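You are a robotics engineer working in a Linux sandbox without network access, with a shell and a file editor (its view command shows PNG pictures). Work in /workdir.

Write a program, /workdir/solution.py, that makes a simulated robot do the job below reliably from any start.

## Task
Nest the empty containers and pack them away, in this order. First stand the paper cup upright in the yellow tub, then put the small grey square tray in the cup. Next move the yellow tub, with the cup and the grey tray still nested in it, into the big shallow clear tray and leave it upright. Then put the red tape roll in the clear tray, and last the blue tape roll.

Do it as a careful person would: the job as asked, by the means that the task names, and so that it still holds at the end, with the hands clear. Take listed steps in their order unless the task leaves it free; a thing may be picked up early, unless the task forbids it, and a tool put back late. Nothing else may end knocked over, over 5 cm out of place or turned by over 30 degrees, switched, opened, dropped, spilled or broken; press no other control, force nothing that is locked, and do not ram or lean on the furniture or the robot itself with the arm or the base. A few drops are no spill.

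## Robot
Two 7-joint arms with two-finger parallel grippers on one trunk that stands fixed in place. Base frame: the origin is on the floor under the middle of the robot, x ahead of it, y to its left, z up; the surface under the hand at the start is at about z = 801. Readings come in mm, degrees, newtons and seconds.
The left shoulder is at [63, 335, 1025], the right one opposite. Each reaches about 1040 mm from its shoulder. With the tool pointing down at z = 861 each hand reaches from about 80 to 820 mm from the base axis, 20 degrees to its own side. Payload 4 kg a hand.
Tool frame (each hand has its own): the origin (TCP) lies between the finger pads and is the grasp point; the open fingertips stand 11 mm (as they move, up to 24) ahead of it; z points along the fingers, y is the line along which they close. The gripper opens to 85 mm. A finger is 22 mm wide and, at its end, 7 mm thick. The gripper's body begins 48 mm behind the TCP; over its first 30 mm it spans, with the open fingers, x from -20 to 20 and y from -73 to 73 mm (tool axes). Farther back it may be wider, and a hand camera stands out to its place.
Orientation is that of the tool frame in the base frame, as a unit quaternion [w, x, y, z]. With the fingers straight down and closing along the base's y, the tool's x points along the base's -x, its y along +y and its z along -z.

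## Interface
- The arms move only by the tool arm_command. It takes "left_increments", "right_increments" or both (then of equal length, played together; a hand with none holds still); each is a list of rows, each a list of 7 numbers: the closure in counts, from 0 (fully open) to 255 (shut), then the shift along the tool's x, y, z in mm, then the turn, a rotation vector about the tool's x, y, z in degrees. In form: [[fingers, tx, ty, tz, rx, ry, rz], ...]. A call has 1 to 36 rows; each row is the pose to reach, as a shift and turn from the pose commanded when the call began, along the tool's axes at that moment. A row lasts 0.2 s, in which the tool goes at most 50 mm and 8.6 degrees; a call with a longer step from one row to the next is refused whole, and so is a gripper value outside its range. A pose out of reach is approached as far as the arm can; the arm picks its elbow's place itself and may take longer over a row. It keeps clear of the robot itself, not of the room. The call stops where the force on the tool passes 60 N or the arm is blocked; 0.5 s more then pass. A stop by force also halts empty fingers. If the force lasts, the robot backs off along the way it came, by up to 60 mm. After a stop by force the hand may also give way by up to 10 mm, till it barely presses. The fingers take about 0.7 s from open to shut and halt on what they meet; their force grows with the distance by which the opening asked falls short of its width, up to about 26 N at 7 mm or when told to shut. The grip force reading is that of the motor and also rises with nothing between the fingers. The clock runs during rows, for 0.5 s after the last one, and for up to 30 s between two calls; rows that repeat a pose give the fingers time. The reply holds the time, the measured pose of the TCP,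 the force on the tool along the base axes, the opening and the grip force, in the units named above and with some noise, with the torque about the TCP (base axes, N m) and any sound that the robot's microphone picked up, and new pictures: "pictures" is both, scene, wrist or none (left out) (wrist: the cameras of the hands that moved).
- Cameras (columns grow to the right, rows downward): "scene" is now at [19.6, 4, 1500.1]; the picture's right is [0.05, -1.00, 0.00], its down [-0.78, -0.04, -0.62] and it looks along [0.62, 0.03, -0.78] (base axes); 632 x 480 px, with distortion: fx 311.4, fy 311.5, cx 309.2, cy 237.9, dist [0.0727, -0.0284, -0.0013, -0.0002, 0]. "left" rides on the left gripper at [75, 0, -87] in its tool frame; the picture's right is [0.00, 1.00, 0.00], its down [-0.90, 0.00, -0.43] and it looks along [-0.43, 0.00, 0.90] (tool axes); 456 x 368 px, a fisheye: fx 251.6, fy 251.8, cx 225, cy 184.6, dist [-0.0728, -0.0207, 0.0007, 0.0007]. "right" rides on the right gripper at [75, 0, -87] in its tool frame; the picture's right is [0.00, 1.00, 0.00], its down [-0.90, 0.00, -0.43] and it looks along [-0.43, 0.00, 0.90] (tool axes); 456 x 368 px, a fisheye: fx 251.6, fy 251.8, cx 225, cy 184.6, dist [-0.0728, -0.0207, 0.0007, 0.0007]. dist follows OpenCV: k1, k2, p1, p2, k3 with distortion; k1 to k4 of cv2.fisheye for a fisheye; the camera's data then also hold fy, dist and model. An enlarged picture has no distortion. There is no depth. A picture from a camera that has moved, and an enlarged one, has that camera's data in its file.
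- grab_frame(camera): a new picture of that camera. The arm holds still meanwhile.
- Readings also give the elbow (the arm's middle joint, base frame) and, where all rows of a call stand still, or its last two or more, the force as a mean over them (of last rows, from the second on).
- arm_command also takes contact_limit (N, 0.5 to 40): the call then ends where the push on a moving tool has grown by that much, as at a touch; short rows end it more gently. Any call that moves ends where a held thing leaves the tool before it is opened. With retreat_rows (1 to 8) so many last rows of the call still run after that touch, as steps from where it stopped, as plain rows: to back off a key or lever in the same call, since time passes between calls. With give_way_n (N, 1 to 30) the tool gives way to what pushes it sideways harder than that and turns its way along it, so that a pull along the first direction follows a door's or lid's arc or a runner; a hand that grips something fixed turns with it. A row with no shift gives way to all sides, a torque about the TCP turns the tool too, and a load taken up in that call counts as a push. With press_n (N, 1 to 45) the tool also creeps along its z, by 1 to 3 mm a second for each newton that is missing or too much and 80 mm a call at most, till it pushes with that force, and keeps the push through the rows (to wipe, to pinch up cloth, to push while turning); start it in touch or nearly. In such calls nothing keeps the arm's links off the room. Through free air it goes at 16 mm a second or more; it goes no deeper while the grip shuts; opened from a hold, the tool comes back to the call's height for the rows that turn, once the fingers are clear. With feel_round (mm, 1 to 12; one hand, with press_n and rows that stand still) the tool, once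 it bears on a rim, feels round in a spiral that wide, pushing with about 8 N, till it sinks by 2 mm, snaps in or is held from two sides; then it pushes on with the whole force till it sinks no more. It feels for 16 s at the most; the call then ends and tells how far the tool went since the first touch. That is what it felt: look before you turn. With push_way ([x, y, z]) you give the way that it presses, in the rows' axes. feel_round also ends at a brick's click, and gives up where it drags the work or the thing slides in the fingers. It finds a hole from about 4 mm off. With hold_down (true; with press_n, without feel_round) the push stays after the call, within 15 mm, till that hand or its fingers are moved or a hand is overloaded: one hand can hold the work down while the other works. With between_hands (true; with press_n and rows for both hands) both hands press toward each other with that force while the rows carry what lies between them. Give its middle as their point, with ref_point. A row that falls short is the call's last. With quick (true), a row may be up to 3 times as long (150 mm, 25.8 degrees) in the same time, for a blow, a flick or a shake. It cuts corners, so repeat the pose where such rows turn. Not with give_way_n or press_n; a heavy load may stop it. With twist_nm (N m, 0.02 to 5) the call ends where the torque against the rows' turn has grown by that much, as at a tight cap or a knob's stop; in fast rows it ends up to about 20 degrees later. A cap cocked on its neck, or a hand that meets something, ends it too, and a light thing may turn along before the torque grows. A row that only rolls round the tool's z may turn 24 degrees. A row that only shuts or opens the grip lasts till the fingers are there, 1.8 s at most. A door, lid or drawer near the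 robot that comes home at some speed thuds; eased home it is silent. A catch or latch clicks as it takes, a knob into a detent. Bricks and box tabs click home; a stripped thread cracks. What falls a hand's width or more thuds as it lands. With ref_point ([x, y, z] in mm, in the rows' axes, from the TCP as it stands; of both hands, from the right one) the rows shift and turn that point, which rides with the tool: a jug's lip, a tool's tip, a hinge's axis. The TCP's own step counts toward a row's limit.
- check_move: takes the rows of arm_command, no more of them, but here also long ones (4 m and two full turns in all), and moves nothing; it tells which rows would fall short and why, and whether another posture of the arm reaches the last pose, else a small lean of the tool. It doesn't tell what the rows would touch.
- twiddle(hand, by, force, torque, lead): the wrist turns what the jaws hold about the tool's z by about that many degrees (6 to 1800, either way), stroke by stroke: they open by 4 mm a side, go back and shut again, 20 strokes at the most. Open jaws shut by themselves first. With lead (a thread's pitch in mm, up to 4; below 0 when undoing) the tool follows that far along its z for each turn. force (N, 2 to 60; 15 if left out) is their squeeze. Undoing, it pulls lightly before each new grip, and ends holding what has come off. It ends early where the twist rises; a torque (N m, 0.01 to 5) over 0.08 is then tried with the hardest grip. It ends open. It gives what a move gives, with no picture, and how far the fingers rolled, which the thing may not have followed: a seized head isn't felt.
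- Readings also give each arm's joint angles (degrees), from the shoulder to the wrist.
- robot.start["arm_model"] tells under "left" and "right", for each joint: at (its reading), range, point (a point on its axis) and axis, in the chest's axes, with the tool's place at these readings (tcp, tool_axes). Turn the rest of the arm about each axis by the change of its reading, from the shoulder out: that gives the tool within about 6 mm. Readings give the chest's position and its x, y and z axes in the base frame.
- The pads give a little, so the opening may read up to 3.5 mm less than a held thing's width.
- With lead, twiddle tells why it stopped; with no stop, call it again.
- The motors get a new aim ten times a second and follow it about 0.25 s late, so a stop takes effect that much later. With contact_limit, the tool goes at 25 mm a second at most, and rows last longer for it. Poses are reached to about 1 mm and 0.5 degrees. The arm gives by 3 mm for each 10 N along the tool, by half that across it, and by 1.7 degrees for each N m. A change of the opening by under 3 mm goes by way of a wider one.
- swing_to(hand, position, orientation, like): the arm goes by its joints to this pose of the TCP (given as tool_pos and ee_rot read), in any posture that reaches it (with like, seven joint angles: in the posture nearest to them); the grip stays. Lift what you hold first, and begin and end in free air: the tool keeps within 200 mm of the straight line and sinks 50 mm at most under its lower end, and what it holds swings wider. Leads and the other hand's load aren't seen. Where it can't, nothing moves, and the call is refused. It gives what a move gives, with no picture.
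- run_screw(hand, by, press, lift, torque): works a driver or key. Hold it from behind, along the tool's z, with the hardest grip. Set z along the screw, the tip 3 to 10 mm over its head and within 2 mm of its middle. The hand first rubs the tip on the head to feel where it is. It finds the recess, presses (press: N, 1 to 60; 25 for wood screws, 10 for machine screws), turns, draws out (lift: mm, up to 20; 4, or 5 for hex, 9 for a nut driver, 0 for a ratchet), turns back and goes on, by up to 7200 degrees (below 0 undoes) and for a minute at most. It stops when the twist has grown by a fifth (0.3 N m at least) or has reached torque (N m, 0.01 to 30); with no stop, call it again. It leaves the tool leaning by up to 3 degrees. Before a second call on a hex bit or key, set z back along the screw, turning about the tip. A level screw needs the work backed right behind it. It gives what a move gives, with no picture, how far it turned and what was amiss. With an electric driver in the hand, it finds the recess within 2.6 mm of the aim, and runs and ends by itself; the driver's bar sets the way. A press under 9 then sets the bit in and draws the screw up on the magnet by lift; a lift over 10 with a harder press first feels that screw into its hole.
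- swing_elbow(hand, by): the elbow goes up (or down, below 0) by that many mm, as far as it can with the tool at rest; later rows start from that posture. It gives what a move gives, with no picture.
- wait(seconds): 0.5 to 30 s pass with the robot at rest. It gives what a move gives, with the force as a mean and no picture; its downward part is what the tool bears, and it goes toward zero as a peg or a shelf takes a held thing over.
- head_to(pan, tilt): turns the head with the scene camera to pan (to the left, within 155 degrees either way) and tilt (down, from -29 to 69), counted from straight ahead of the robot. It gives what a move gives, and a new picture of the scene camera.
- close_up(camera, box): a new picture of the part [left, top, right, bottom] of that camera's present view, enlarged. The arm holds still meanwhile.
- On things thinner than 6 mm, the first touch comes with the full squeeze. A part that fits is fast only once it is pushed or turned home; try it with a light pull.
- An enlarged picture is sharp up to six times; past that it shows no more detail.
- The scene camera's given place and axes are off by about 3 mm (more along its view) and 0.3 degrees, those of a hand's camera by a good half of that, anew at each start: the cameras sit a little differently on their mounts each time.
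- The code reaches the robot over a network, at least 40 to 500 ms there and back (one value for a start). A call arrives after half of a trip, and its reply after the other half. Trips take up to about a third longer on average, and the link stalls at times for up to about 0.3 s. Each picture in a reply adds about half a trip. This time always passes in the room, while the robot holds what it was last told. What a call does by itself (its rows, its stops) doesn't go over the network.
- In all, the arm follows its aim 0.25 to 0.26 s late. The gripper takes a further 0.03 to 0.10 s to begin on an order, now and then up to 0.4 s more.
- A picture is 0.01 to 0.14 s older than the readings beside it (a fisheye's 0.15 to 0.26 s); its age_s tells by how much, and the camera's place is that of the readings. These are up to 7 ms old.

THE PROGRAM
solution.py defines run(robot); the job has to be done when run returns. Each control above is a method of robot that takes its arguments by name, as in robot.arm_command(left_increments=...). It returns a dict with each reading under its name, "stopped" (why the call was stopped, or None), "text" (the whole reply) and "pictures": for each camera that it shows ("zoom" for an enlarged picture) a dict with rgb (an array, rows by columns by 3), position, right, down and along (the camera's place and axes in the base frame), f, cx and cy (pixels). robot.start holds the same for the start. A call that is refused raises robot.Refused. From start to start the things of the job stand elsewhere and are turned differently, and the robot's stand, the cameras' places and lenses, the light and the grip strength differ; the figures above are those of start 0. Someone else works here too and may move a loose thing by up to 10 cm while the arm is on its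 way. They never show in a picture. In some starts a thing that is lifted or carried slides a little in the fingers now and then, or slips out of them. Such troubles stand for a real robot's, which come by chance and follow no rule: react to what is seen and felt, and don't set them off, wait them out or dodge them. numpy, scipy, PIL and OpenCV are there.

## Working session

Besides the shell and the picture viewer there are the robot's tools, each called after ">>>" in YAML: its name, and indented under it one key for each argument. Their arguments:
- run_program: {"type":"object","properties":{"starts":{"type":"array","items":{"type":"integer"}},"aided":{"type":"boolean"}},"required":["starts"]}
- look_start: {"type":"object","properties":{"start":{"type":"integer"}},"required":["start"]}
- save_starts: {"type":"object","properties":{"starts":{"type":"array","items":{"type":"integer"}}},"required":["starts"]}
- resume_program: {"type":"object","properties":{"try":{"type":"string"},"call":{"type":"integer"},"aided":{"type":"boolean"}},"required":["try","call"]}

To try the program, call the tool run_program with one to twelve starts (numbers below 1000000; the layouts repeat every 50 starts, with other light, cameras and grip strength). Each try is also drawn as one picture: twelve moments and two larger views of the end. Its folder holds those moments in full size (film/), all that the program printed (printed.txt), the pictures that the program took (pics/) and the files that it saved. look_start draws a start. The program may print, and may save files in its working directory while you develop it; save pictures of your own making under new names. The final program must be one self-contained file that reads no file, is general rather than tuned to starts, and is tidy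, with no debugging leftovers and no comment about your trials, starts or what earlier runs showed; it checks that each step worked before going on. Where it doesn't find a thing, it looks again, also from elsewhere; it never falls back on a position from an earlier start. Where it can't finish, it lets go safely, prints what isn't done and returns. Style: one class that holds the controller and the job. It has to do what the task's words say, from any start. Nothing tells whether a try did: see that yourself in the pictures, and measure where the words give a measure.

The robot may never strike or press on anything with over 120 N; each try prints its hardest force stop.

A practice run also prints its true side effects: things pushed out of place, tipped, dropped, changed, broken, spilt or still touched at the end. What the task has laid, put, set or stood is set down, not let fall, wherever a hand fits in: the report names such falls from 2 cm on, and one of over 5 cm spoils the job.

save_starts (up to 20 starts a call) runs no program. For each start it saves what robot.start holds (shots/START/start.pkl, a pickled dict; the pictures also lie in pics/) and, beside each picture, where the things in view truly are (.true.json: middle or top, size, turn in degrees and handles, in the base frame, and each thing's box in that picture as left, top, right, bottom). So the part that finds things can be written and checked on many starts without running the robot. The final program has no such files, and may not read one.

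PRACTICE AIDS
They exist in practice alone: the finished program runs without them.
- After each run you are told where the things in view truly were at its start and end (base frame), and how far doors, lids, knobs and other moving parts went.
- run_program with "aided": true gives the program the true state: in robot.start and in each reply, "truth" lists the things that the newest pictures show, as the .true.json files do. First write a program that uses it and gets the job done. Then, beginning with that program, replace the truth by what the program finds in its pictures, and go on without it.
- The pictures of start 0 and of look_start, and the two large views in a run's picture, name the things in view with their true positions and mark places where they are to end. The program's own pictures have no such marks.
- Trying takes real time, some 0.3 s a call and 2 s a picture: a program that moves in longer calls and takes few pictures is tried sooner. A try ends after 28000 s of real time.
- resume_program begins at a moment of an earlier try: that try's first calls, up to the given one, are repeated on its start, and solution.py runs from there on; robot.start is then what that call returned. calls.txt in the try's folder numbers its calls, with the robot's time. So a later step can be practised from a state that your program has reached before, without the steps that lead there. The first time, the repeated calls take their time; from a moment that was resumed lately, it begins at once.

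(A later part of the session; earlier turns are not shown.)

```bash
cd /workdir && cat src/c_plan.py
```

```text
    # ------------------------------------------------------------------ planning

    @contextmanager
    def supposing(self, **changes):
        """Plan as if some things had other poses, or were out of the way (None)."""
        present = self.poses
        self.poses = {name: pose for name, pose in {**present, **changes}.items() if pose is not None}
        try:
            yield
        finally:
            self.poses = present

    def things(self, without):
        return [(SHAPES[name], pose) for name, pose in self.poses.items() if name not in without]

    def furniture(self, hand):
        """Shapes and poses of the bench's fixtures and of the hand that waits while this one works."""
        solids = [(Shape((x1 - x0) / 2, (y1 - y0) / 2, 0, height, 0, 0, height),
                   self.frame(*self.corner + ((x0 + x1) / 2, (y0 + y1) / 2), TABLE))
                  for x0, x1, y0, y1, height in FIXTURES]
        return solids + [(Shape(100, 100, 100, 400, 0, 0, 400), self.frame(*place))
                         for other, (place, _) in PARKS.items() if other != hand]

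    def gaps(self, centres, radii, solids):
        """The least distance of each set of balls from each solid; the solids are the first axis."""
        gaps = [(self.distance(shape, pose, centres) - radii).min(-1) for shape, pose in solids]
        return np.reshape(gaps, (len(solids), *centres.shape[:-2]))

    @staticmethod
    def crowding(gaps, least=0.0):
        """A cost that grows as gaps narrow, and forbids those below the least."""
        spare = np.maximum(gaps - least, -5)
        return (25 * np.exp(-spare / 12) + 80 * np.exp(-spare / 3) + FORBIDDEN * (spare < 0)).sum(0)

    def strain(self, hand, tools, slack=0.0):
        """A cost for tool poses that grows toward the limits and singular postures of the arm."""
        _, wrist, left, bend, skew = self.posture(hand, tools)
        out, skew = wrist - SHOULDERS[hand], np.abs(skew)
        span, radius = norm(out, axis=-1), norm(out[..., :2], axis=-1)
        swing = np.abs(np.degrees(np.arctan2(out[..., 1], out[..., 0])))
        twist = np.degrees(np.arccos(-(tools[..., :3, 1] * left).sum(-1)))
        cost = 0.3 * skew + np.interp(bend, (-10, 10), (0.2, 0)) * skew ** 2 + 0.05 * twist
        for value, easy, limit in [(span, 660, 728), (span, 350, 265), (radius, 240, 140), (swing, 35, 75),
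                                   (bend, 98, 114), (bend, 20, -40), (skew, 10, 30), (twist, 45, 88)]:
            share = np.clip((value - easy) / (limit - easy), 0, 2)
            cost = cost + 25 * share ** 2 + 30 * share ** 12 + FORBIDDEN * (share > 1 + slack)
        return cost

    def pose_costs(self, hand, tools, opening, things):
        """The cost of bringing the open hand straight down to each tool pose."""
        slack = 0.04 if self.load else 0.0  # what was planned from afar has to allow for a correction
        cost = np.maximum(self.strain(hand, tools, slack), self.strain(hand, self.frame(z=90) @ tools, slack))
        possible = cost < FORBIDDEN
        centres, radii = self.body(hand, tools[possible], opening, {})
        cost[possible] += (self.crowding(self.gaps(centres, radii, things))
                           + self.crowding(self.gaps(centres, radii, self.furniture(hand)) / 2)
                           + self.crowding((centres[None, ..., 2] - radii).min(-1) - TABLE))
        return cost

    def grips(self, name):
        """Tool poses, in a thing's own axes, that pinch its wall."""
        shape, pinch = SHAPES[name], PINCHES[name]
        leans = pinch.leans if self.upright(self.poses[name]) else np.arange(-60, 61, 12)
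        side, lean, yaw = self.combinations((-1, 1), leans, (0, 90, 180, 270) if name == "tub" else 0)
        along, across = np.where(yaw % 180, shape.b, shape.a), np.where(yaw % 180, shape.a, shape.b)
        slant = np.radians(lean)
        bite = np.minimum(pinch.bite, 32 * np.cos(slant))  # the knuckles stay above the rim
        ahead = bite * np.tan(slant) / 2
        if name == "tub":
            ahead = 2 * ahead + 11 * np.cos(slant) + 10 - along  # near a corner, away from the cup
        wall = self.frame(0, side * (across - pinch.holding / 2), shape.height,
                          roll=-side * np.degrees(shape.taper / shape.height))
        tips = self.frame(ahead, 0, 11 * np.abs(np.sin(slant)) - bite, pitch=-lean, roll=180)
        return self.frame(yaw=yaw) @ wall @ tips @ self.frame(z=-24)

    def twins(self, name):
        """The turns of a thing that leave it looking the same."""
        turns = self.frame(yaw=np.arange(0, 360, {"tub": 360, "grey": 90}.get(name, 10)))
        if SHAPES[name].floor or self.upright(self.poses[name]):
            return turns
        return np.concatenate([turns, self.frame(z=SHAPES[name].height, roll=180) @ turns])

    def cup_seat(self, end):
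        """The cup's pose at that end of the tub which lies in a direction; a finger fits in at the other."""
        return self.poses["tub"] @ self.frame(np.copysign(18, self.poses["tub"][:3, 0] @ end), 0, SHAPES["tub"].floor)

    def carrying_cost(self, end):
        """What it would cost to take the tub to the clear tray with the cup at one end of it."""
        seat = self.cup_seat(end)
        with self.supposing(cup=seat, grey=seat @ self.frame(z=WEDGED)), suppress(RuntimeError):
            move, container = self.plan("tub", "tray")
            return move.cost + (0 if container else 2 * RELAY)
        return FORBIDDEN

    def goals(self, name, container):
        """Poses in which a thing can stand in a container (on the bench, for None), and their costs."""
        if container == "tub":
            goals = self.cup_seat(self.cup_end) @ self.frame(yaw=np.arange(0, 360, 10))
            return goals, np.zeros(len(goals))
        if container == "cup":
            # Tilted a little, the grey tray goes down till it wedges with the fingers still clear.
            depth, yaw, roll = self.combinations((40, 25), np.arange(0, 360, 10), (-15, 15))
            middles = self.frame(z=SHAPES["cup"].height - depth, yaw=yaw, roll=roll)
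            return self.poses["cup"] @ middles @ self.frame(z=-SHAPES["grey"].height / 2), 4.0 * (40 - depth)
        if container == "tray":
            x, y, yaw = self.combinations(np.linspace(-120, 120, 21), np.linspace(-65, 65, 12), np.arange(0, 360, 15))
            goals = self.poses["tray"] @ self.frame(x, y, SHAPES["tray"].floor, yaw)
        else:
            x, y, yaw = self.combinations(np.arange(120, 430, 50), np.arange(-200, 201, 50), np.arange(0, 360, 15))
            goals = self.frame(self.corner[0] + x, y, TABLE, yaw)
        rings = self.rings(SHAPES[name], 16)
        points = self.apply(goals, np.vstack([rings, (rings + np.roll(rings, 1, axis=0)) / 2]))
        cost = self.crowding(self.side_gaps(name, points, container), least=2)
        return goals[cost < FORBIDDEN], cost[cost < FORBIDDEN]

    def side_gaps(self, name, points, container):
        """How far sets of points keep, seen from above, inside a container and outside all other things."""
        gaps = [np.full(len(points), 100.0)]
        for other in self.poses.keys() - {name, *self.nested_in(name)}:
            shape = SHAPES[other]
            side = self.beyond_side(shape, self.apply(inv(self.poses[other]), points))
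            gaps.append((-side - shape.wall - 3 if other == container else side).min(-1))
        return np.array(gaps)

    def beginnings(self, name):
        """The ways to get hold of a thing, as moves without a place; without a pick where a relay is better."""
        if name in self.load:
            return [Move(0.0, self.hand, inv(self.load[name]), self.tool(self.hand), None)]
        parts, opening, grips = [name, *self.nested_in(name)], PINCHES[name].opening, self.grips(name)
        picks = self.poses[name] @ self.twins(name) @ grips[:, None]
        balls = self.hand_balls(opening)
        gaps = self.gaps(self.apply(picks[:, 0], balls[:, :3]), balls[:, 3], self.things(self.poses.keys() - parts))
        grip_costs = self.crowding(gaps) + 12 / grips[:, 2, 2] ** 2
        found = []
        for hand in SHOULDERS:
            costs = self.pose_costs(hand, picks, opening, self.things(parts))
            for grip, grip_cost, pick, cost in zip(grips, grip_costs, picks, costs):
                if grip_cost + cost.min() < FORBIDDEN:
                    found.append(Move(grip_cost + cost.min(), hand, grip, pick[cost.argmin()], None))
                if grip_cost < FORBIDDEN and cost.min() > RELAY:
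                    found.append(Move(grip_cost + RELAY, hand, grip, None, None))
        return found

    def moves(self, name, beginnings, goals, goal_costs):
        """For each spot among the goals, the best move of a thing to it; the cheapest first."""
        others = self.things([name, *self.nested_in(name)])
        spots = np.unique(np.rint(goals[:, :2, 3] / 5), axis=0, return_inverse=True)[1].ravel()
        best = {}
        for move in beginnings:
            places = goals @ move.grip
            costs = move.cost + goal_costs
            if name in self.load:
                shift, turn = self.difference(move.pick, places)
                costs = costs + np.minimum(0.5 * shift + 1.5 * turn, 50)
            order = np.lexsort((costs + self.strain(move.hand, self.frame(z=90) @ places), spots))
            rank = np.arange(len(order)) - np.searchsorted(spots[order], spots[order])
            tried = order[rank < max(4, 300 // (spots.max(initial=0) + 1))]
            costs = costs[tried] + self.pose_costs(move.hand, places[tried], PINCHES[name].release, others)
            for spot, place, cost in zip(spots[tried], places[tried], costs):
                if cost < (best[spot].cost if spot in best else FORBIDDEN):
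                    best[spot] = move._replace(cost=cost, place=place)
        return sorted(best.values(), key=lambda move: move.cost)

    def as_load(self, name, grip):
        """Poses in tool axes of a thing held by a grip, and of those nested in it."""
        return {part: inv(self.poses[name] @ grip) @ self.poses[part] for part in [name, *self.nested_in(name)]}

    def leaving_room(self, name, moves):
        """The moves into the clear tray, ordered by how well the later things can follow them."""
        order = list(STEPS)
        with self.supposing(**dict.fromkeys([name, *self.nested_in(name)])):
            later = [(other, self.moves(other, self.beginnings(other), *self.goals(other, "tray")))
                     for other in order[order.index(name) + 1:] if other in self.poses]
        stages = [(name, moves)] + [stage for stage in later if stage[1]]
        axes = np.ix_(*(range(len(options)) for _, options in stages))
        total = 0.0
        for i, (thing, options) in enumerate(stages):
            total = total + np.array([move.cost for move in options])[axes[i]]
            bodies = [self.body(move.hand, move.place, PINCHES[thing].release, self.as_load(thing, move.grip))
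                      for move in options]
            centres, radii = map(np.array, zip(*bodies))
            for j, (earlier, firsts) in enumerate(stages[:i]):
                hindrance = []
                for first in firsts:
                    solids = [(SHAPES[part]._replace(floor=FORBIDDEN), first.place @ pose)
                              for part, pose in self.as_load(earlier, first.grip).items() if part != "grey"]
                    hindrance.append(self.crowding(self.gaps(centres, radii, solids), least=5))
                total = total + np.array(hindrance)[axes[j], axes[i]]
        return [moves[index] for index in total.reshape(len(moves), -1).min(1).argsort()]

    def first_passable(self, name, moves):
        """The first of the moves that has a clear way or calls for a relay, or None."""
        for move in moves[:40]:
            load = self.as_load(name, move.grip)
            if move.pick is None or self.route(move.hand, move.pick, move.place, PINCHES[name].holding, load)[1] > 8:
                return move
        return None

    def plan(self, name, container):
        """The next move of a thing toward its container, and where it ends: in there, or on the bench (None)."""
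        if container == "tub" and not self.load:
            self.cup_end = min(np.outer((1, -1), self.poses["tub"][:3, 0]), key=self.carrying_cost)
        beginnings = self.beginnings(name)
        direct = [move for move in beginnings if move.pick is not None]
        move = None
        if container and (name in self.load or self.upright(self.poses[name])):
            moves = self.moves(name, beginnings, *self.goals(name, container))
            move = self.first_passable(name, self.leaving_room(name, moves) if moves and container == "tray" else moves)
            if move is None:
                raise RuntimeError(f"no clear way into the {LABELS[container]}")
            if move.pick is not None:
                return move, container
        goals, costs = self.goals(name, None)
        if move:
            picks = goals[:, None] @ self.twins(name) @ move.grip
            others = self.things([name, *self.nested_in(name)])
            costs += 2 * self.pose_costs(move.hand, picks, PINCHES[name].opening, others).min(1)
        move = self.first_passable(name, self.moves(name, direct, goals, costs))
        if move is None:
            raise RuntimeError(f"no clear way to move the {LABELS[name]}")
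        return move, None

    def route(self, hand, start, end, opening, load):
        """Tool poses from above start to above end that pass over everything, and their narrowest gap.

        The wrist goes round the shoulder. A load is carried no higher than it has to be.
        """
        ends, share = np.array([start, end]), np.linspace(0, 1, 25)
        out = self.posture(hand, ends).wrist - SHOULDERS[hand]
        polar = np.c_[np.degrees(np.arctan2(out[:, 1], out[:, 0])), norm(out[:, :2], axis=1), out[:, 2]]
        bearing, radius, height = interp1d((0, 1), polar.T)(share)
        turns = Slerp((0, 1), Rotation.from_matrix((self.frame(yaw=-polar[:, 0]) @ ends)[:, :3, :3]))(share)
        wrists = self.frame(radius, 0, height)
        wrists[:, :3, :3] = turns.as_matrix()
        path = self.frame(*SHOULDERS[hand], bearing) @ wrists @ self.frame(z=HAND)

        tools = self.frame(z=np.arange(0, 240, 8)) @ path[:, None]
        centres, radii = self.body(hand, tools, opening, load)
        lidded = [(shape._replace(floor=shape.height), pose) for shape, pose in self.things(load)]
        gap = np.minimum(self.gaps(centres, radii, lidded).min(0, initial=25 if load else 45),
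                         (centres[..., 2] - radii).min(-1) - TABLE)
        gap = np.minimum(gap, self.gaps(centres, radii, self.furniture(hand)).min(0) * 4 + 20)
        gap[self.strain(hand, tools, slack=0.07) > FORBIDDEN] -= FORBIDDEN
        heights, rows, lowest = tools[..., 2, 3], np.arange(len(share)), gap.argmax(1)
        apart = norm(path[:, None, :2, 3] - path[:, :2, 3], axis=-1)
        ramps = np.where(lowest > 0, heights[rows, lowest], 0) - 0.7 * apart
        cruise = ramps.max(1, keepdims=True, initial=0 if load else TABLE + 165)
        clear = gap >= gap.max(1, keepdims=True)
        return tools[rows, np.where(clear, np.abs(heights - cruise), np.inf).argmin(1)], gap.max(1).min()
```

```bash
cd /workdir && cat src/d_motion.py src/e_job.py dev_tail.py
```

```text
    # ------------------------------------------------------------------ motion

    def note(self, readings):
        """Take over new readings; what the hand holds goes along with it, unless it has slipped out."""
        self.readings = readings
        for name, pose in self.load.items():
            self.poses[name] = self.tool(self.hand) @ pose
        if self.load:
            name = next(iter(self.load))
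            if self.width(self.hand) < 0.3 * PINCHES[name].holding:
                self.load = {}
                if name == "grey":
                    del self.poses[name]  # it may as well lie beside the cup as in it, out of the fingers' reach
                else:
                    self.dropped.add(name)
                raise RuntimeError(f"the {LABELS[name]} slipped out of the fingers")

    def command(self, poses, **options):
        """Send the working hand through poses, one for each row; returns why it stopped early, if it did."""
        steps = inv(self.tool(self.hand)) @ poses
        rows = np.c_[np.full(len(steps), round(255 - 3 * self.opening)), steps[:, :3, 3],
                     Rotation.from_matrix(steps[:, :3, :3]).as_rotvec(degrees=True)]
        self.note(self.robot.arm_command(**{self.hand + "_increments": rows.round(3).tolist()}, **options))
        return self.readings["stopped"]

    def set_opening(self, opening):
        self.opening = opening
        self.command(np.array([self.tool(self.hand)] * 2))

    def spaced(self, waypoints, stride):
        """Evenly spaced poses from the working hand's pose through the waypoints."""
        path = np.array([self.tool(self.hand), *waypoints])
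        turns = Rotation.from_matrix(path[:, :3, :3])
        efforts = np.maximum(norm(np.diff(path[:, :3, 3], axis=0), axis=1) / stride,
                             np.degrees((turns[:-1].inv() * turns[1:]).magnitude()) / 6)
        marks = np.append(0, np.cumsum(efforts + 1e-6))
        ticks = np.linspace(0, marks[-1], int(marks[-1]) + 2)[1:]
        poses = self.frame(*interp1d(marks, path[:, :3, 3].T)(ticks))
        poses[:, :3, :3] = Slerp(marks, turns)(ticks).as_matrix()
        return poses

    def follow(self, waypoints):
        """Move the working hand through free air, keeping the elbow up."""
        while len(waypoints):
            poses = self.spaced(waypoints, 25 if self.load else 40)
            if self.command(poses[:10]):
                raise RuntimeError(f"the {self.hand} arm was stopped on its way")
            self.raise_elbow()
            waypoints = poses[10:]

    def raise_elbow(self):
        """Swing a strayed elbow back up; with a nearly straight wrist only if it nears the furniture."""
        elbow = np.array(self.readings[self.hand + "_elbow"])
        stray = norm(elbow - self.posture(self.hand, self.tool(self.hand)).elbow)
        room = self.gaps(elbow[None], 50, self.furniture(self.hand)).min()
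        if stray > 45 and (room < 50 or self.readings[self.hand + "_joint angles"][5] > 25):
            self.note(self.robot.swing_elbow(hand=self.hand, by=100))

    def feel(self, target, force):
        """Move slowly toward a pose until a touch; returns how far short of it the hand ends."""
        while True:
            poses = self.spaced([target], 3)
            if self.command(poses[:36], contact_limit=force) or len(poses) <= 36:
                return norm((self.tool(self.hand) - target)[:3, 3])

    def shift_over(self, target):
        """Go straight over a pose nearby, at the present height."""
        self.follow([self.frame(z=(self.tool(self.hand) - target)[2, 3]) @ target])

    def travel(self, hand, target, opening):
        """Bring a hand over a pose, by a way that passes over everything."""
        if self.hand != hand:
            self.park()
        self.hand, self.opening = hand, opening
        self.follow(self.route(hand, self.tool(hand), target, max(opening, 20), self.load)[0])
        if self.difference(target, self.tool(hand))[0] > 10:
            raise RuntimeError(f"the {hand} hand did not get where it was sent")

    def rise(self):
        """Lift the working hand straight up, clear of everything."""
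        tool = self.tool(self.hand)
        self.follow(self.route(self.hand, tool, tool, self.opening, self.load)[0][:1])

    def park(self):
        """Take the working hand out of the head's view and bring the arm back to its plain posture."""
        if self.hand:
            place, posture = PARKS[self.hand]
            self.follow(self.route(self.hand, self.tool(self.hand), self.frame(*place, roll=180), self.opening, {})[0])
            if np.abs(np.subtract(self.readings[self.hand + "_joint angles"], posture)).max() > 45:
                self.swing_to_park(self.hand)
            self.hand = None

    def swing_to_park(self, hand):
        """Go by the joints to the plain posture. The robot's search for a way may take many goes."""
        place, posture = PARKS[hand]
        for _ in range(30):
            with suppress(self.robot.Refused):
                self.note(self.robot.swing_to(hand=hand, position=place, orientation=[0, 1, 0, 0], like=posture))
                return
        raise RuntimeError(f"the {hand} arm finds no way to its plain posture")

    # ------------------------------------------------------------------ the job

    def entry(self, name, grip):
        """The tool pose from which the fingers go onto a thing's wall."""
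        return self.poses[name] @ self.frame(z=20) @ grip @ self.frame(z=-16)

    def pick_up(self, name, move):
        """Go to a thing, correct the aim by two looks and pinch its wall."""
        self.poses[name] = move.pick @ inv(move.grip)  # the twin for which the move was planned
        pinch, grip, planned = PINCHES[name], move.grip, dict(self.poses)
        self.travel(move.hand, self.entry(name, grip), pinch.opening)
        for tolerance in (20, 6):
            expected = self.poses[name] @ grip
            if not self.look(name) or self.difference(expected, self.poses[name] @ grip)[0] > tolerance:
                raise RuntimeError(f"the {LABELS[name]} is not where it was")
            if any(self.difference(pose, self.poses[other])[0] > 25 for other, pose in planned.items()):
                raise RuntimeError(f"something near the {LABELS[name]} is not where it was")
            self.handled.add(name)
            self.shift_over(self.entry(name, grip))
            if self.feel(self.entry(name, grip), 4) > 6:
                raise RuntimeError(f"the hand touched something above the {LABELS[name]}")
        self.head_error += np.clip((planned[name] - self.poses[name])[:3, 3], -5, 5) * (0.7, 0.7, 0)
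        if self.feel(self.poses[name] @ grip, 3) > 5:
            raise RuntimeError(f"the fingers did not get round the wall of the {LABELS[name]}")
        self.set_opening(0)
        if not 0.4 * pinch.holding < self.width(self.hand) < pinch.holding + 9:
            raise RuntimeError(f"the fingers missed the wall of the {LABELS[name]}")
        # Shutting centres the wall between the fingers; an error along or up the wall stays.
        along, _, up = (inv(self.poses[name] @ grip) @ self.tool(self.hand))[:3, 3]
        self.load = self.as_load(name, grip @ self.frame(along, 0, up))
        self.rise()
        self.look()

    def set_down(self, name, container, place):
        """Carry the held thing over its place, correct the aim by looking, and lower it till it stands."""
        for attempt in range(6):
            self.travel(self.hand, place, 0)
            if not self.look(container) and not self.locate(container, self.head_picture()):
                raise RuntimeError(f"the {LABELS[container]} is not where it was")
            place = self.plan(name, container)[0].place
            if max(self.difference(self.tool(self.hand), place)) < 13:
                self.shift_over(place)
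                too_high = self.feel(self.frame(z=-25) @ place, 2.5) - 25
                if self.readings["stopped"] and too_high < 8 + 3 * attempt:
                    self.let_go()
                    return
        raise RuntimeError(f"the {LABELS[name]} did not come to stand")

    def let_go(self):
        name = next(iter(self.load))
        self.load = {}
        self.dropped.discard(name)
        self.set_opening(max(PINCHES[name].release, self.width(self.hand) + 4))
        self.feel(self.frame(z=30) @ self.tool(self.hand) @ self.frame(z=-8 * (name == "tub")), 5)
        self.rise()

    def free_hand(self):
        """After a step has gone amiss: stand what the hand holds on the bench, or else just open it."""
        if self.load:
            name = next(iter(self.load))
            try:
                self.set_down(name, None, self.plan(name, None)[0].place)
            except (RuntimeError, self.robot.Refused):
                if self.load:
                    self.feel(self.frame(z=TABLE - 10 - self.poses[name][2, 3]) @ self.tool(self.hand), 3)
                    self.let_go()
        elif self.hand and self.opening == 0:
            self.set_opening(min(self.width(self.hand) + 10, 85))

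    def open_steps(self):
        """The things that do not stand in their containers, or that were not set down there."""
        return [name for name, container in STEPS.items()
                if name not in self.nested_in(container) or name in self.dropped
                or not (self.stands(self.poses[name]) or name == "grey")]

    def advance(self, name):
        """Move a thing toward its container, or else first move what stands in the way of that."""
        container = STEPS[name]
        if container != "tray" and not self.upright(self.poses[container]):
            name, container = container, None
        try:
            move, container = self.plan(name, container)
        except RuntimeError:
            if name in self.dropped and name in self.nested_in(container):
                self.dropped.remove(name)
                print(f"The {LABELS[name]} fell into its place and stays there, since no hand gets at it.")
                return
            self.troubles += 1
            name, container = REMEDIES[name]
            move, container = self.plan(name, container)
        self.pick_up(name, move)
        self.set_down(name, container, move.place)
        if container == "cup" and not self.accept(name, self.peer_into_cup(), SURE):
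            raise RuntimeError("the grey tray is not seen in the cup")

    def work(self):
        """Look at the whole bench with the hands clear, do the first open step, and so on till none is left."""
        self.calibrate()
        for _ in range(3 * PATIENCE):
            try:
                if self.corner is None:
                    for hand in SHOULDERS:
                        self.swing_to_park(hand)
                self.free_hand()
                self.park()
                if self.troubles >= PATIENCE:
                    break
                self.survey()
                if self.open_steps():
                    self.advance(self.open_steps()[0])
                else:
                    self.park()
                    break
            except (RuntimeError, self.robot.Refused) as trouble:
                print(f"Looking again: {trouble}.")
                self.troubles += 1
        for name in self.open_steps():
            print(f"Not done: the {LABELS[name]} has not been stood in the {LABELS[STEPS[name]]}.")


def run(robot):
    Packer(robot).work()


# ---- DEV
import pickle, time, traceback
np.set_printoptions(precision=1, suppress=True, linewidth=220)
NAMES={'clear top tray':'tray','yellow parts tub':'tub','paper cup':'cup','tape roll':'red','masking tape':'blue','bracket tray':'grey'}
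import os,json
START=int(os.getcwd().split('start')[-1].split('_')[0])
FAULTS=FAULT_TABLE.get(str(START),[])
LOG=open('log.txt','w',buffering=1)
def log(*a): print(*a,file=LOG)
class Spy:
    def __init__(s,r): s.r=r; s.start=r.start; s.Refused=r.Refused; s.truth={}; s.n=0; s.P=None; s.take(r.start); s.minroom=999; s.j5=0
    def inject(s,a):
        P=s.P
        if not(P.load and FAULTS and FAULTS[0][0]==next(iter(P.load))): return
        n,left=FAULTS[0]; rows=a[P.hand+'_increments']; T=P.tool(P.hand); goal=P.goal
        for i,r in enumerate(rows):
            p=P.apply(T,np.array([r[1:4]]))[0]
            if norm(p[:2]-goal[:2,3])<left:
                FAULTS.pop(0); c=int(255-3*(P.width(P.hand)+5)); log('INJECT',n,p); P.story.append('DROP')
                a[P.hand+'_increments']=rows[:i+1]; s.r.arm_command(**a); s.r.arm_command(**{P.hand+'_increments':[[c,0,0,0,0,0,0]]*3}); s.n+=2
                a[P.hand+'_increments']=[[255,0,0,0,0,0,0]]*2; return
    def take(s,o):
        for t in o.get('truth') or []:
            if t['name'] in NAMES: s.truth[NAMES[t['name']]]=t
    def __getattr__(s,k):
        def f(**a):
            if k=='arm_command': s.inject(a)
            o=getattr(s.r,k)(**a); s.n+=1
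            if o.get('pictures'): s.take(o)
            h=s.P.hand
            if h and k in('arm_command','swing_elbow','swing_to'):
                e=np.array(o[h+'_elbow']); T=s.P.frame(*o[h+'_tool_pos']); T[:3,:3]=Rotation.from_quat(np.roll(o[h+'_ee_rot'],-1)).as_matrix(); top,w=s.P.posture(h,T)[:2]
                room=s.P.gaps(np.vstack([np.linspace(SHOULDERS[h],e,15),np.linspace(e,w,10)]),48,s.P.furniture(h)[:-1]).min(); s.minroom=min(s.minroom,room); s.j5=max(s.j5,abs(o[h+'_joint angles'][4]))
                log(f"  #{s.n} {k[:7]} {h} n{len(a.get(h+'_increments',[]))} cl{a.get('contact_limit','')} {T[:3,3]} w{o[h+'_gripper_width']} F{o[h+'_ft_force']} q{np.rint(o[h+'_joint angles']).astype(int)} stray {norm(e-top):.0f} room {room:.0f} t{o['time_s']}",(o['stopped'] or '')[:130],[v for q,v in o.items() if 'reach' in q and k!='swing_elbow' or 'sound' in q or 'hear' in q] or '')
            return o
        return f
class Dev(Packer):
    def err(s,n,T):
        t=s.robot.truth.get(n); c=s.apply(T,np.array([[0,0,SHAPES[n].height/2]]))[0]; tilt=np.degrees(np.arccos(min(T[2,2],1)))
        if not t: return f"{c} tilt {tilt:.0f}"
        m={'grey':90,'tub':180,'tray':180}.get(n); y=(np.degrees(np.arctan2(T[1,0],T[0,0]))-t['yaw']+m/2)%m-m/2 if m else 0
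        return f"{c} ERR {c-t['centre']} yaw {y:.1f} tilt {tilt:.0f}/{t['tilt']}"
    def accept(s,n,g,least=LIKELY):
        ok=super().accept(n,g,least); log(f"  see#{s.robot.n} {s.hand or 'head'} {n} q{g.score:.2f} {'ok' if ok else 'NO'} {s.err(n,g.pose)}"); return ok
    def check_load(s,p):
        n=next(iter(s.load)); b=s.poses[n]; super().check_load(p); log(f"  load#{s.robot.n} {n} q{s.last.score:.2f} before {s.err(n,b)} after {s.err(n,s.poses[n])}")
    def fit(s,*a,**k): s.last=super().fit(*a,**k); return s.last
    def peer_into_cup(s): log('  PEER'); return super().peer_into_cup()
    def keep(s,p):
        pickle.dump(dict(picture=p,truth=s.robot.truth,state={k:v for k,v in s.__dict__.items() if k not in('robot','readings','last')},readings={k:v for k,v in s.readings.items() if k!='pictures'}),open(f'st{s.robot.n:03d}.pkl','wb')); return p
    def hand_picture(s): return s.keep(super().hand_picture())
    def head_picture(s,*a): return s.keep(super().head_picture(*a))
    def plan(s,n,c):
        if getattr(s,'deep',0): return super().plan(n,c)
        t=time.time(); s.deep=1
        try: m,c=super().plan(n,c); s.goal=m.place
        finally: s.deep=0
        log(f"PLAN#{s.robot.n} {n}->{c} {m.hand} cost {m.cost:.0f} lean {np.degrees(np.arccos(-m.grip[2,2])):.0f} pick {m.pick[:3,3]} place {m.place[:3,3]} {time.time()-t:.1f}s")
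        if not s.load: s.story.append(f"{n}>{c}:{m.hand[0]}{np.degrees(np.arccos(-m.grip[2,2])):.0f}")
        return m,c
    def free_hand(s): log('ROUND',s.robot.n); super().free_hand()
_print=print
def print(*a,**k):
    _print(*a,**k)
    if not k: _print('!!',*a,file=LOG)
def run(robot):
    S=Spy(robot); P=S.P=Dev(S); P.story=[]
    try: P.work()
    finally: print(' '.join(P.story),'| corner',P.corner,'room',round(S.minroom),'j5',S.j5)
```

```bash
cd /workdir && ls runs | tail -30; cat tmp/faults.json; cat tmp/ed.py; cat tmp/scan.py; cat tmp/show.py; cat tmp/t23.py; cat tmp/t3.py
```

```text
011_start105
011_start109
011_start110
011_start111
011_start112
012_start106
012_start113
012_start114
012_start115
012_start116
012_start117
012_start118
012_start119
013_start119
014_start154
014_start159
014_start162
014_start164
014_start166
014_start167
015_start150
015_start151
015_start152
015_start156
015_start159
015_start166
016_start150
016_start156
016_start159
016_start166
{"159":[["tub",170]],"166":[["tub",130]],"150":[["cup",90]],"151":[["cup",80]],"152":[["cup",70],["red",150]],"156":[["cup",85],["blue",110]]}
import glob
def rep(old,new):
    hits=[p for p in sorted(glob.glob('/workdir/src/*.py'))+['/workdir/dev_tail.py'] if old in open(p).read()]
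    assert len(hits)==1 and open(hits[0]).read().count(old)==1,(hits,old)
    s=open(hits[0]).read(); open(hits[0],'w').write(s.replace(old,new))
def method(name,new):
    import re
    for p in sorted(glob.glob('/workdir/src/*.py')):
        s=open(p).read(); m=re.search(r'(    @staticmethod\n)?    def %s\(.*?\n(?=\n    def |\n    @|\n    # ---|\n\ndef |\Z)'%name,s,re.S)
        if m: open(p,'w').write(s[:m.start()]+new+s[m.end():]); return
    raise KeyError(name)
import glob,re,sys,numpy as np
for f in sorted(glob.glob('/workdir/runs/%s*/log.txt'%sys.argv[1])):
    print('==',f[14:-8]); L=open(f).read().split('\n'); plan=''; costs=[]; last=''
    for i,l in enumerate(L):
        flag=False
        if l.startswith('PLAN'):
            if last!=l.split()[1]: costs.append(l.split()[4])
            else: costs[-1]+='/'+l.split()[4]
            last=l.split()[1]
        if 'see#' in l:
            q=float(re.search(r' q([\d.]+)',l).group(1)); m=re.search(r'ERR \[(.*?)\]',l); e=np.linalg.norm([float(x) for x in m.group(1).split()]) if m else 0
            head=' head ' in l
            flag=(' ok ' in l and e>(13 if head else 6)) or (head and q<.66) or (' tray ' in l and q<.62)
        if 'load#' in l:
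            e=[np.linalg.norm([float(x) for x in m.split()]) for m in re.findall(r'ERR \[(.*?)\]',l)]; flag=bool(e) and max(e)>5
        if l.startswith('  #'):
            F=np.linalg.norm(eval(re.search(r'F(\[.*?\])',l).group(1))); room=float(re.search(r'room (-?\d+)',l).group(1))
            flag=('stopped' in l and 'cl2.5' not in l) or F>4 or 'reach' in l or room<40 or l.rstrip().endswith(']')
        if flag or l.startswith('!! L') or 'INJECT' in l: print(re.sub(r' +',' ',l)[:int(sys.argv[2]) if len(sys.argv)>2 else 190])
    print('costs',' '.join(costs))
import sys,pickle,numpy as np,cv2
sys.path.insert(0,'/workdir')
import clean as C
from scipy.spatial.transform import Rotation
def state(f):
    d=pickle.load(open(f,'rb'))
    class R: start=d['readings']
    P=C.Packer(R); P.__dict__.update(d['state']); P.readings=d['readings']; P.handled=P.handled or {'cup','red','blue','grey','tub'}
    return P,d
def draw(P,pic,poses,k=2):
    im=cv2.resize(pic['rgb'],None,fx=k,fy=k,interpolation=cv2.INTER_CUBIC)
    for n,T in poses:
        pts,_=P.outline(n,T,pic['position'],90)
        for u,h in zip(P.project(pic,pts),P.hidden(n,pic['position'],pts)):
            cv2.circle(im,(int((u[0]+.5)*k),int((u[1]+.5)*k)),1,(255,0,255) if h else (0,255,0),-1)
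    return im
def tile(ims,cols,out):
    h=max(i.shape[0] for i in ims); w=max(i.shape[1] for i in ims)
    rows=-(-len(ims)//cols); M=np.zeros((rows*h,cols*w,3),np.uint8)
    for j,i in enumerate(ims): M[j//cols*h:j//cols*h+i.shape[0],j%cols*w:j%cols*w+i.shape[1]]=i
    cv2.imwrite(out,M[...,::-1])
if __name__=='__main__':
    ims=[]
    for f in sys.argv[2:]:
        P,d=state(f); ims.append(draw(P,d['picture'],P.poses.items(),1.5))
    tile(ims,int(sys.argv[1]),'/workdir/tmp/show.png')
from show import *
import glob,time
np.set_printoptions(precision=2,suppress=True,linewidth=200)
ims=[]
for a in sys.argv[1:]:
    f,n=a.split(':'); P,d=state('/workdir/runs/'+f+'.pkl'); t=d['truth'][n]; pic=d['picture']; t0=time.time()
    S=P.sightings(n,pic,*((P.tool(P.hand)[:2,3],240) if pic.get('model')=='fisheye' else (P.corner+C.FREE_TOP/2,C.FREE_TOP/2)))
    print(a,t['centre'],t['tilt'],round(time.time()-t0,1))
    for s in S[:3]: print('   ',round(s.score,2),P.apply(s.pose,np.array([[0,0,C.SHAPES[n].height/2]]))[0]-t['centre'],round(np.degrees(np.arccos(min(1,s.pose[2,2])))))
    ims.append(draw(P,pic,[(n,S[0].pose)],1))
tile(ims,3,'show.png')
from show import *
import glob
np.set_printoptions(precision=1,suppress=True,linewidth=200)
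R={}
for f in sorted(glob.glob('/workdir/runs/'+(sys.argv[1] if len(sys.argv)>1 else '00[89]')+'*/st*.pkl')):
    P,d=state(f)
    if P.hand and P.load and d['picture'].get('model')=='fisheye':
        n=next(iter(P.load)); t=d['truth'][n]
        def err():
            T=P.poses[n]; return P.apply(T,np.array([[0,0,C.SHAPES[n].height/2+.5]]))[0]-t['centre'],np.degrees(np.arccos(min(T[2,2],1)))
        e0,t0=err(); P.check_load(d['picture']); e1,t1=err()
        R.setdefault(n,[]).append((np.linalg.norm(e0),np.linalg.norm(e1),abs(t1-t['tilt'])))
        if n!='grey' and (np.linalg.norm(e0)>4 or np.linalg.norm(e1)>2.5): print(f[14:],n,e0,round(t0),'->',e1,round(t1),t['tilt'])
for n,r in R.items(): r=np.array(r); print(n,len(r),r.mean(0),r.max(0))
```

```bash
cd /workdir && grep -v '^  #' runs/016_start150/log.txt | head -90 | cut -c1-200
```

```text
ROUND 2
  see#4 head tray q0.91 ok [947.3 -34.7 832. ] ERR [ 1.3 -0.7  0. ] yaw -0.2 tilt 0/0
  see#5 head tub q0.83 ok [464.1 107.2 828.5] ERR [ 4.1  1.2 -0.5] yaw -0.2 tilt 0/0
  see#6 head cup q0.97 ok [393.5 -53.1 857. ] ERR [ 2.5  0.9 -1. ] yaw 0.0 tilt 0/0
  see#7 head red q0.99 ok [824.8 389.2 825. ] ERR [ 4.8 -0.8  0. ] yaw 0.0 tilt 0/0
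  see#8 head blue q0.99 ok [ 473.  -300.5  813.5] ERR [ 1.   1.5 -0.5] yaw 0.0 tilt 0/0
  see#9 head grey q0.81 ok [535.9 376.9 809. ] ERR [ 3.9 -0.1  0. ] yaw 1.7 tilt 0/0
PLAN#9 cup->tub right cost 28 lean 17 pick [399.5 -95.5 915. ] place [473.4  84.1 919. ] 8.3s
  see#12 right cup q0.95 ok [390.5 -53.5 857. ] ERR [-0.5  0.5 -1. ] yaw 0.0 tilt 0/0
  see#16 right cup q0.86 ok [ 415.2 -143.1  857. ] ERR [ 0.2 -0.1 -1. ] yaw 0.0 tilt 0/0
!! Looking again: the paper cup is not where it was.
ROUND 16
  see#19 head tray q0.92 ok [947.  -34.2 832. ] ERR [ 1.  -0.2  0. ] yaw -0.2 tilt 0/0
  see#20 head tub q0.84 ok [464.1 107.2 828.5] ERR [ 4.1  1.2 -0.5] yaw -0.2 tilt 0/0
  see#21 head cup q0.98 ok [ 417.4 -142.   857. ] ERR [ 2.4  1.  -1. ] yaw 0.0 tilt 0/0
  see#22 head red q1.00 ok [824.8 389.2 825. ] ERR [ 4.8 -0.8  0. ] yaw 0.0 tilt 0/0
  see#23 head blue q1.00 ok [ 473.  -300.5  813.5] ERR [ 1.   1.5 -0.5] yaw 0.0 tilt 0/0
  see#24 head grey q0.82 ok [536. 377. 809.] ERR [ 4. -0.  0.] yaw 1.5 tilt 0/0
PLAN#24 cup->tub right cost 28 lean 17 pick [ 413.  -184.7  915. ] place [473.4  84.  919. ] 4.7s
  see#27 right cup q0.96 ok [ 414.8 -142.5  857. ] ERR [-0.2  0.5 -1. ] yaw 0.0 tilt 0/0
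  see#27 right blue q1.00 ok [ 471.6 -302.4  813.5] ERR [-0.4 -0.4 -0.5] yaw 0.0 tilt 0/0
  see#31 right cup q0.96 ok [ 414.9 -142.8  857. ] ERR [-0.1  0.2 -1. ] yaw 0.0 tilt 0/0
  see#31 right blue q1.00 ok [ 471.7 -302.4  813.5] ERR [-0.3 -0.4 -0.5] yaw 0.0 tilt 0/0
  load#38 cup q0.93 before [ 415.8 -142.1  889.9] ERR [-0.2 -0.1 -1.1] yaw 0.0 tilt 0/1 after [ 416.1 -141.9  891.6] ERR [0.1 0.1 0.6] yaw 0.0 tilt 0/1
  see#38 right blue q1.00 ok [ 471.9 -302.4  813.5] ERR [-0.1 -0.4 -0.5] yaw 0.0 tilt 0/0
INJECT cup [472.5  14.9 997.7]
!! Looking again: the paper cup slipped out of the fingers.
ROUND 41
  see#46 head tray q0.92 ok [945.3 -34.7 832. ] ERR [-0.7 -0.7  0. ] yaw -0.2 tilt 0/0
  see#47 head tub q0.80 ok [463.3 106.6 828.5] ERR [ 3.3  0.6 -0.5] yaw 0.3 tilt 0/0
  see#48 head cup q0.88 ok [465.8  51.8 908.4] ERR [ 3.8  0.8 -4.6] yaw 0.0 tilt 1/0
  see#49 head red q1.00 ok [823.  388.7 825. ] ERR [ 3.  -1.3  0. ] yaw 0.0 tilt 0/0
  see#50 head blue q1.00 ok [ 471.2 -301.1  813.5] ERR [-0.8  0.9 -0.5] yaw 0.0 tilt 0/0
  see#51 head grey q0.82 ok [534.2 376.4 809. ] ERR [ 2.2 -0.6  0. ] yaw 1.7 tilt 0/0
  see#55 left cup q0.75 ok [463.4  51.2 913.5] ERR [1.4 0.2 0.5] yaw 0.0 tilt 2/0
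PLAN#55 cup->tub left cost 27 lean 17 pick [467.   93.9 971.6] place [452.  165.1 919. ] 5.3s
  see#58 left tub q1.00 ok [460.4 106.1 828.5] ERR [ 0.4  0.1 -0.5] yaw 0.5 tilt 0/0
  see#58 left cup q0.75 ok [463.1  51.4 913.6] ERR [1.1 0.4 0.6] yaw 0.0 tilt 1/0
!! Looking again: the paper cup is not where it was.
ROUND 58
  see#62 head tray q0.91 ok [945.5 -35.1 832. ] ERR [-0.5 -1.1  0. ] yaw -0.2 tilt 0/0
  see#63 head tub q0.80 ok [463.2 106.5 828.5] ERR [ 3.2  0.5 -0.5] yaw 0.5 tilt 0/0
  see#64 head cup q0.87 ok [465.9  51.9 908.3] ERR [ 3.9  0.9 -4.7] yaw 0.0 tilt 1/0
  see#65 head red q1.00 ok [823.  388.7 825. ] ERR [ 3.  -1.3  0. ] yaw 0.0 tilt 0/0
  see#66 head blue q1.00 ok [ 471.2 -301.1  813.5] ERR [-0.8  0.9 -0.5] yaw 0.0 tilt 0/0
  see#67 head grey q0.82 ok [534.2 376.4 809. ] ERR [ 2.2 -0.6  0. ] yaw 1.8 tilt 0/0
  see#71 left cup q0.75 ok [463.5  51.4 913.4] ERR [1.5 0.4 0.4] yaw 0.0 tilt 2/0
PLAN#71 cup->tub left cost 27 lean 17 pick [466.6  93.7 971.7] place [451.7 165.  919. ] 7.3s
  see#74 left tub q1.00 ok [460.7 106.  828.5] ERR [ 0.7  0.  -0.5] yaw 0.5 tilt 0/0
  see#74 left cup q0.75 ok [462.2  51.3 913.2] ERR [0.2 0.3 0.2] yaw 0.0 tilt 0/0
!! Looking again: the paper cup is not where it was.
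ROUND 74
  see#78 head tray q0.91 ok [945.5 -35.1 832. ] ERR [-0.5 -1.1  0. ] yaw -0.2 tilt 0/0
  see#79 head tub q0.80 ok [463.2 106.5 828.5] ERR [ 3.2  0.5 -0.5] yaw 0.5 tilt 0/0
  see#80 head cup q0.87 ok [465.8  51.9 908.4] ERR [ 3.8  0.9 -4.6] yaw 0.0 tilt 1/0
  see#81 head red q1.00 ok [823.  388.7 825. ] ERR [ 3.  -1.3  0. ] yaw 0.0 tilt 0/0
  see#82 head blue q1.00 ok [ 471.3 -301.   813.5] ERR [-0.7  1.  -0.5] yaw 0.0 tilt 0/0
  see#83 head grey q0.82 ok [534.2 376.3 809. ] ERR [ 2.2 -0.7  0. ] yaw 1.7 tilt 0/0
  see#87 left cup q0.75 ok [463.3  51.4 913.5] ERR [1.3 0.4 0.5] yaw 0.0 tilt 1/0
PLAN#87 cup->tub left cost 27 lean 17 pick [464.9  93.9 971.8] place [451.7 165.  919. ] 6.7s
  see#90 left tub q1.00 ok [460.5 105.9 828.5] ERR [ 0.5 -0.1 -0.5] yaw 0.4 tilt 0/0
  see#90 left cup q0.75 ok [462.2  52.1 913.8] ERR [0.2 1.1 0.8] yaw 0.0 tilt 1/0
!! Looking again: the paper cup is not where it was.
ROUND 90
  see#94 head tray q0.92 ok [945.5 -35.1 832. ] ERR [-0.5 -1.1  0. ] yaw -0.2 tilt 0/0
  see#95 head tub q0.80 ok [463.2 106.5 828.5] ERR [ 3.2  0.5 -0.5] yaw 0.5 tilt 0/0
  see#96 head cup q0.86 ok [465.9  51.9 908.3] ERR [ 3.9  0.9 -4.7] yaw 0.0 tilt 1/0
  see#97 head red q1.00 ok [823.  388.7 825. ] ERR [ 3.  -1.3  0. ] yaw 0.0 tilt 0/0
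  see#98 head blue q1.00 ok [ 471.3 -301.1  813.5] ERR [-0.7  0.9 -0.5] yaw 0.0 tilt 0/0
  see#99 head grey q0.82 ok [534.2 376.3 809. ] ERR [ 2.2 -0.7  0. ] yaw 1.7 tilt 0/0
  see#103 left cup q0.75 ok [462.8  51.1 913.3] ERR [0.8 0.1 0.3] yaw 0.0 tilt 1/0
PLAN#103 cup->tub left cost 27 lean 17 pick [466.1  93.8 971.3] place [451.8 165.  919. ] 4.9s
  see#106 left tub q1.00 ok [460.5 106.2 828.5] ERR [ 0.5  0.2 -0.5] yaw 0.4 tilt 0/0
  see#106 left cup q0.75 ok [462.1  51.3 913.1] ERR [0.1 0.3 0.1] yaw 0.0 tilt 1/0
!! Looking again: the paper cup is not where it was.
ROUND 106
  see#110 head tray q0.92 ok [945.4 -35.1 832. ] ERR [-0.6 -1.1  0. ] yaw -0.2 tilt 0/0
  see#111 head tub q0.80 ok [463.2 106.5 828.5] ERR [ 3.2  0.5 -0.5] yaw 0.5 tilt 0/0
  see#112 head cup q0.86 ok [466.   51.9 908.2] ERR [ 4.   0.9 -4.8] yaw 0.0 tilt 1/0
  see#113 head red q1.00 ok [823.  388.7 825. ] ERR [ 3.  -1.3  0. ] yaw 0.0 tilt 0/0
  see#114 head blue q1.00 ok [ 471.2 -301.1  813.5] ERR [-0.8  0.9 -0.5] yaw 0.0 tilt 0/0
  see#115 head grey q0.82 ok [534.2 376.4 809. ] ERR [ 2.2 -0.6  0. ] yaw 1.7 tilt 0/0
  see#119 left cup q0.75 ok [463.2  51.5 913.6] ERR [1.2 0.5 0.6] yaw 0.0 tilt 1/0
PLAN#119 cup->tub left cost 27 lean 17 pick [465.7  94.  971.8] place [451.7 165.  919. ] 4.8s
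  see#122 left tub q1.00 ok [460.5 106.2 828.5] ERR [ 0.5  0.2 -0.5] yaw 0.4 tilt 0/0
  see#122 left cup q0.75 ok [462.4  51.6 913.2] ERR [0.4 0.6 0.2] yaw 0.0 tilt 0/0
!! Looking again: the paper cup is not where it was.
ROUND 122
  see#126 head tray q0.92 ok [945.5 -35.1 832. ] ERR [-0.5 -1.1  0. ] yaw -0.2 tilt 0/0
  see#127 head tub q0.80 ok [463.2 106.5 828.5] ERR [ 3.2  0.5 -0.5] yaw 0.4 tilt 0/0
```

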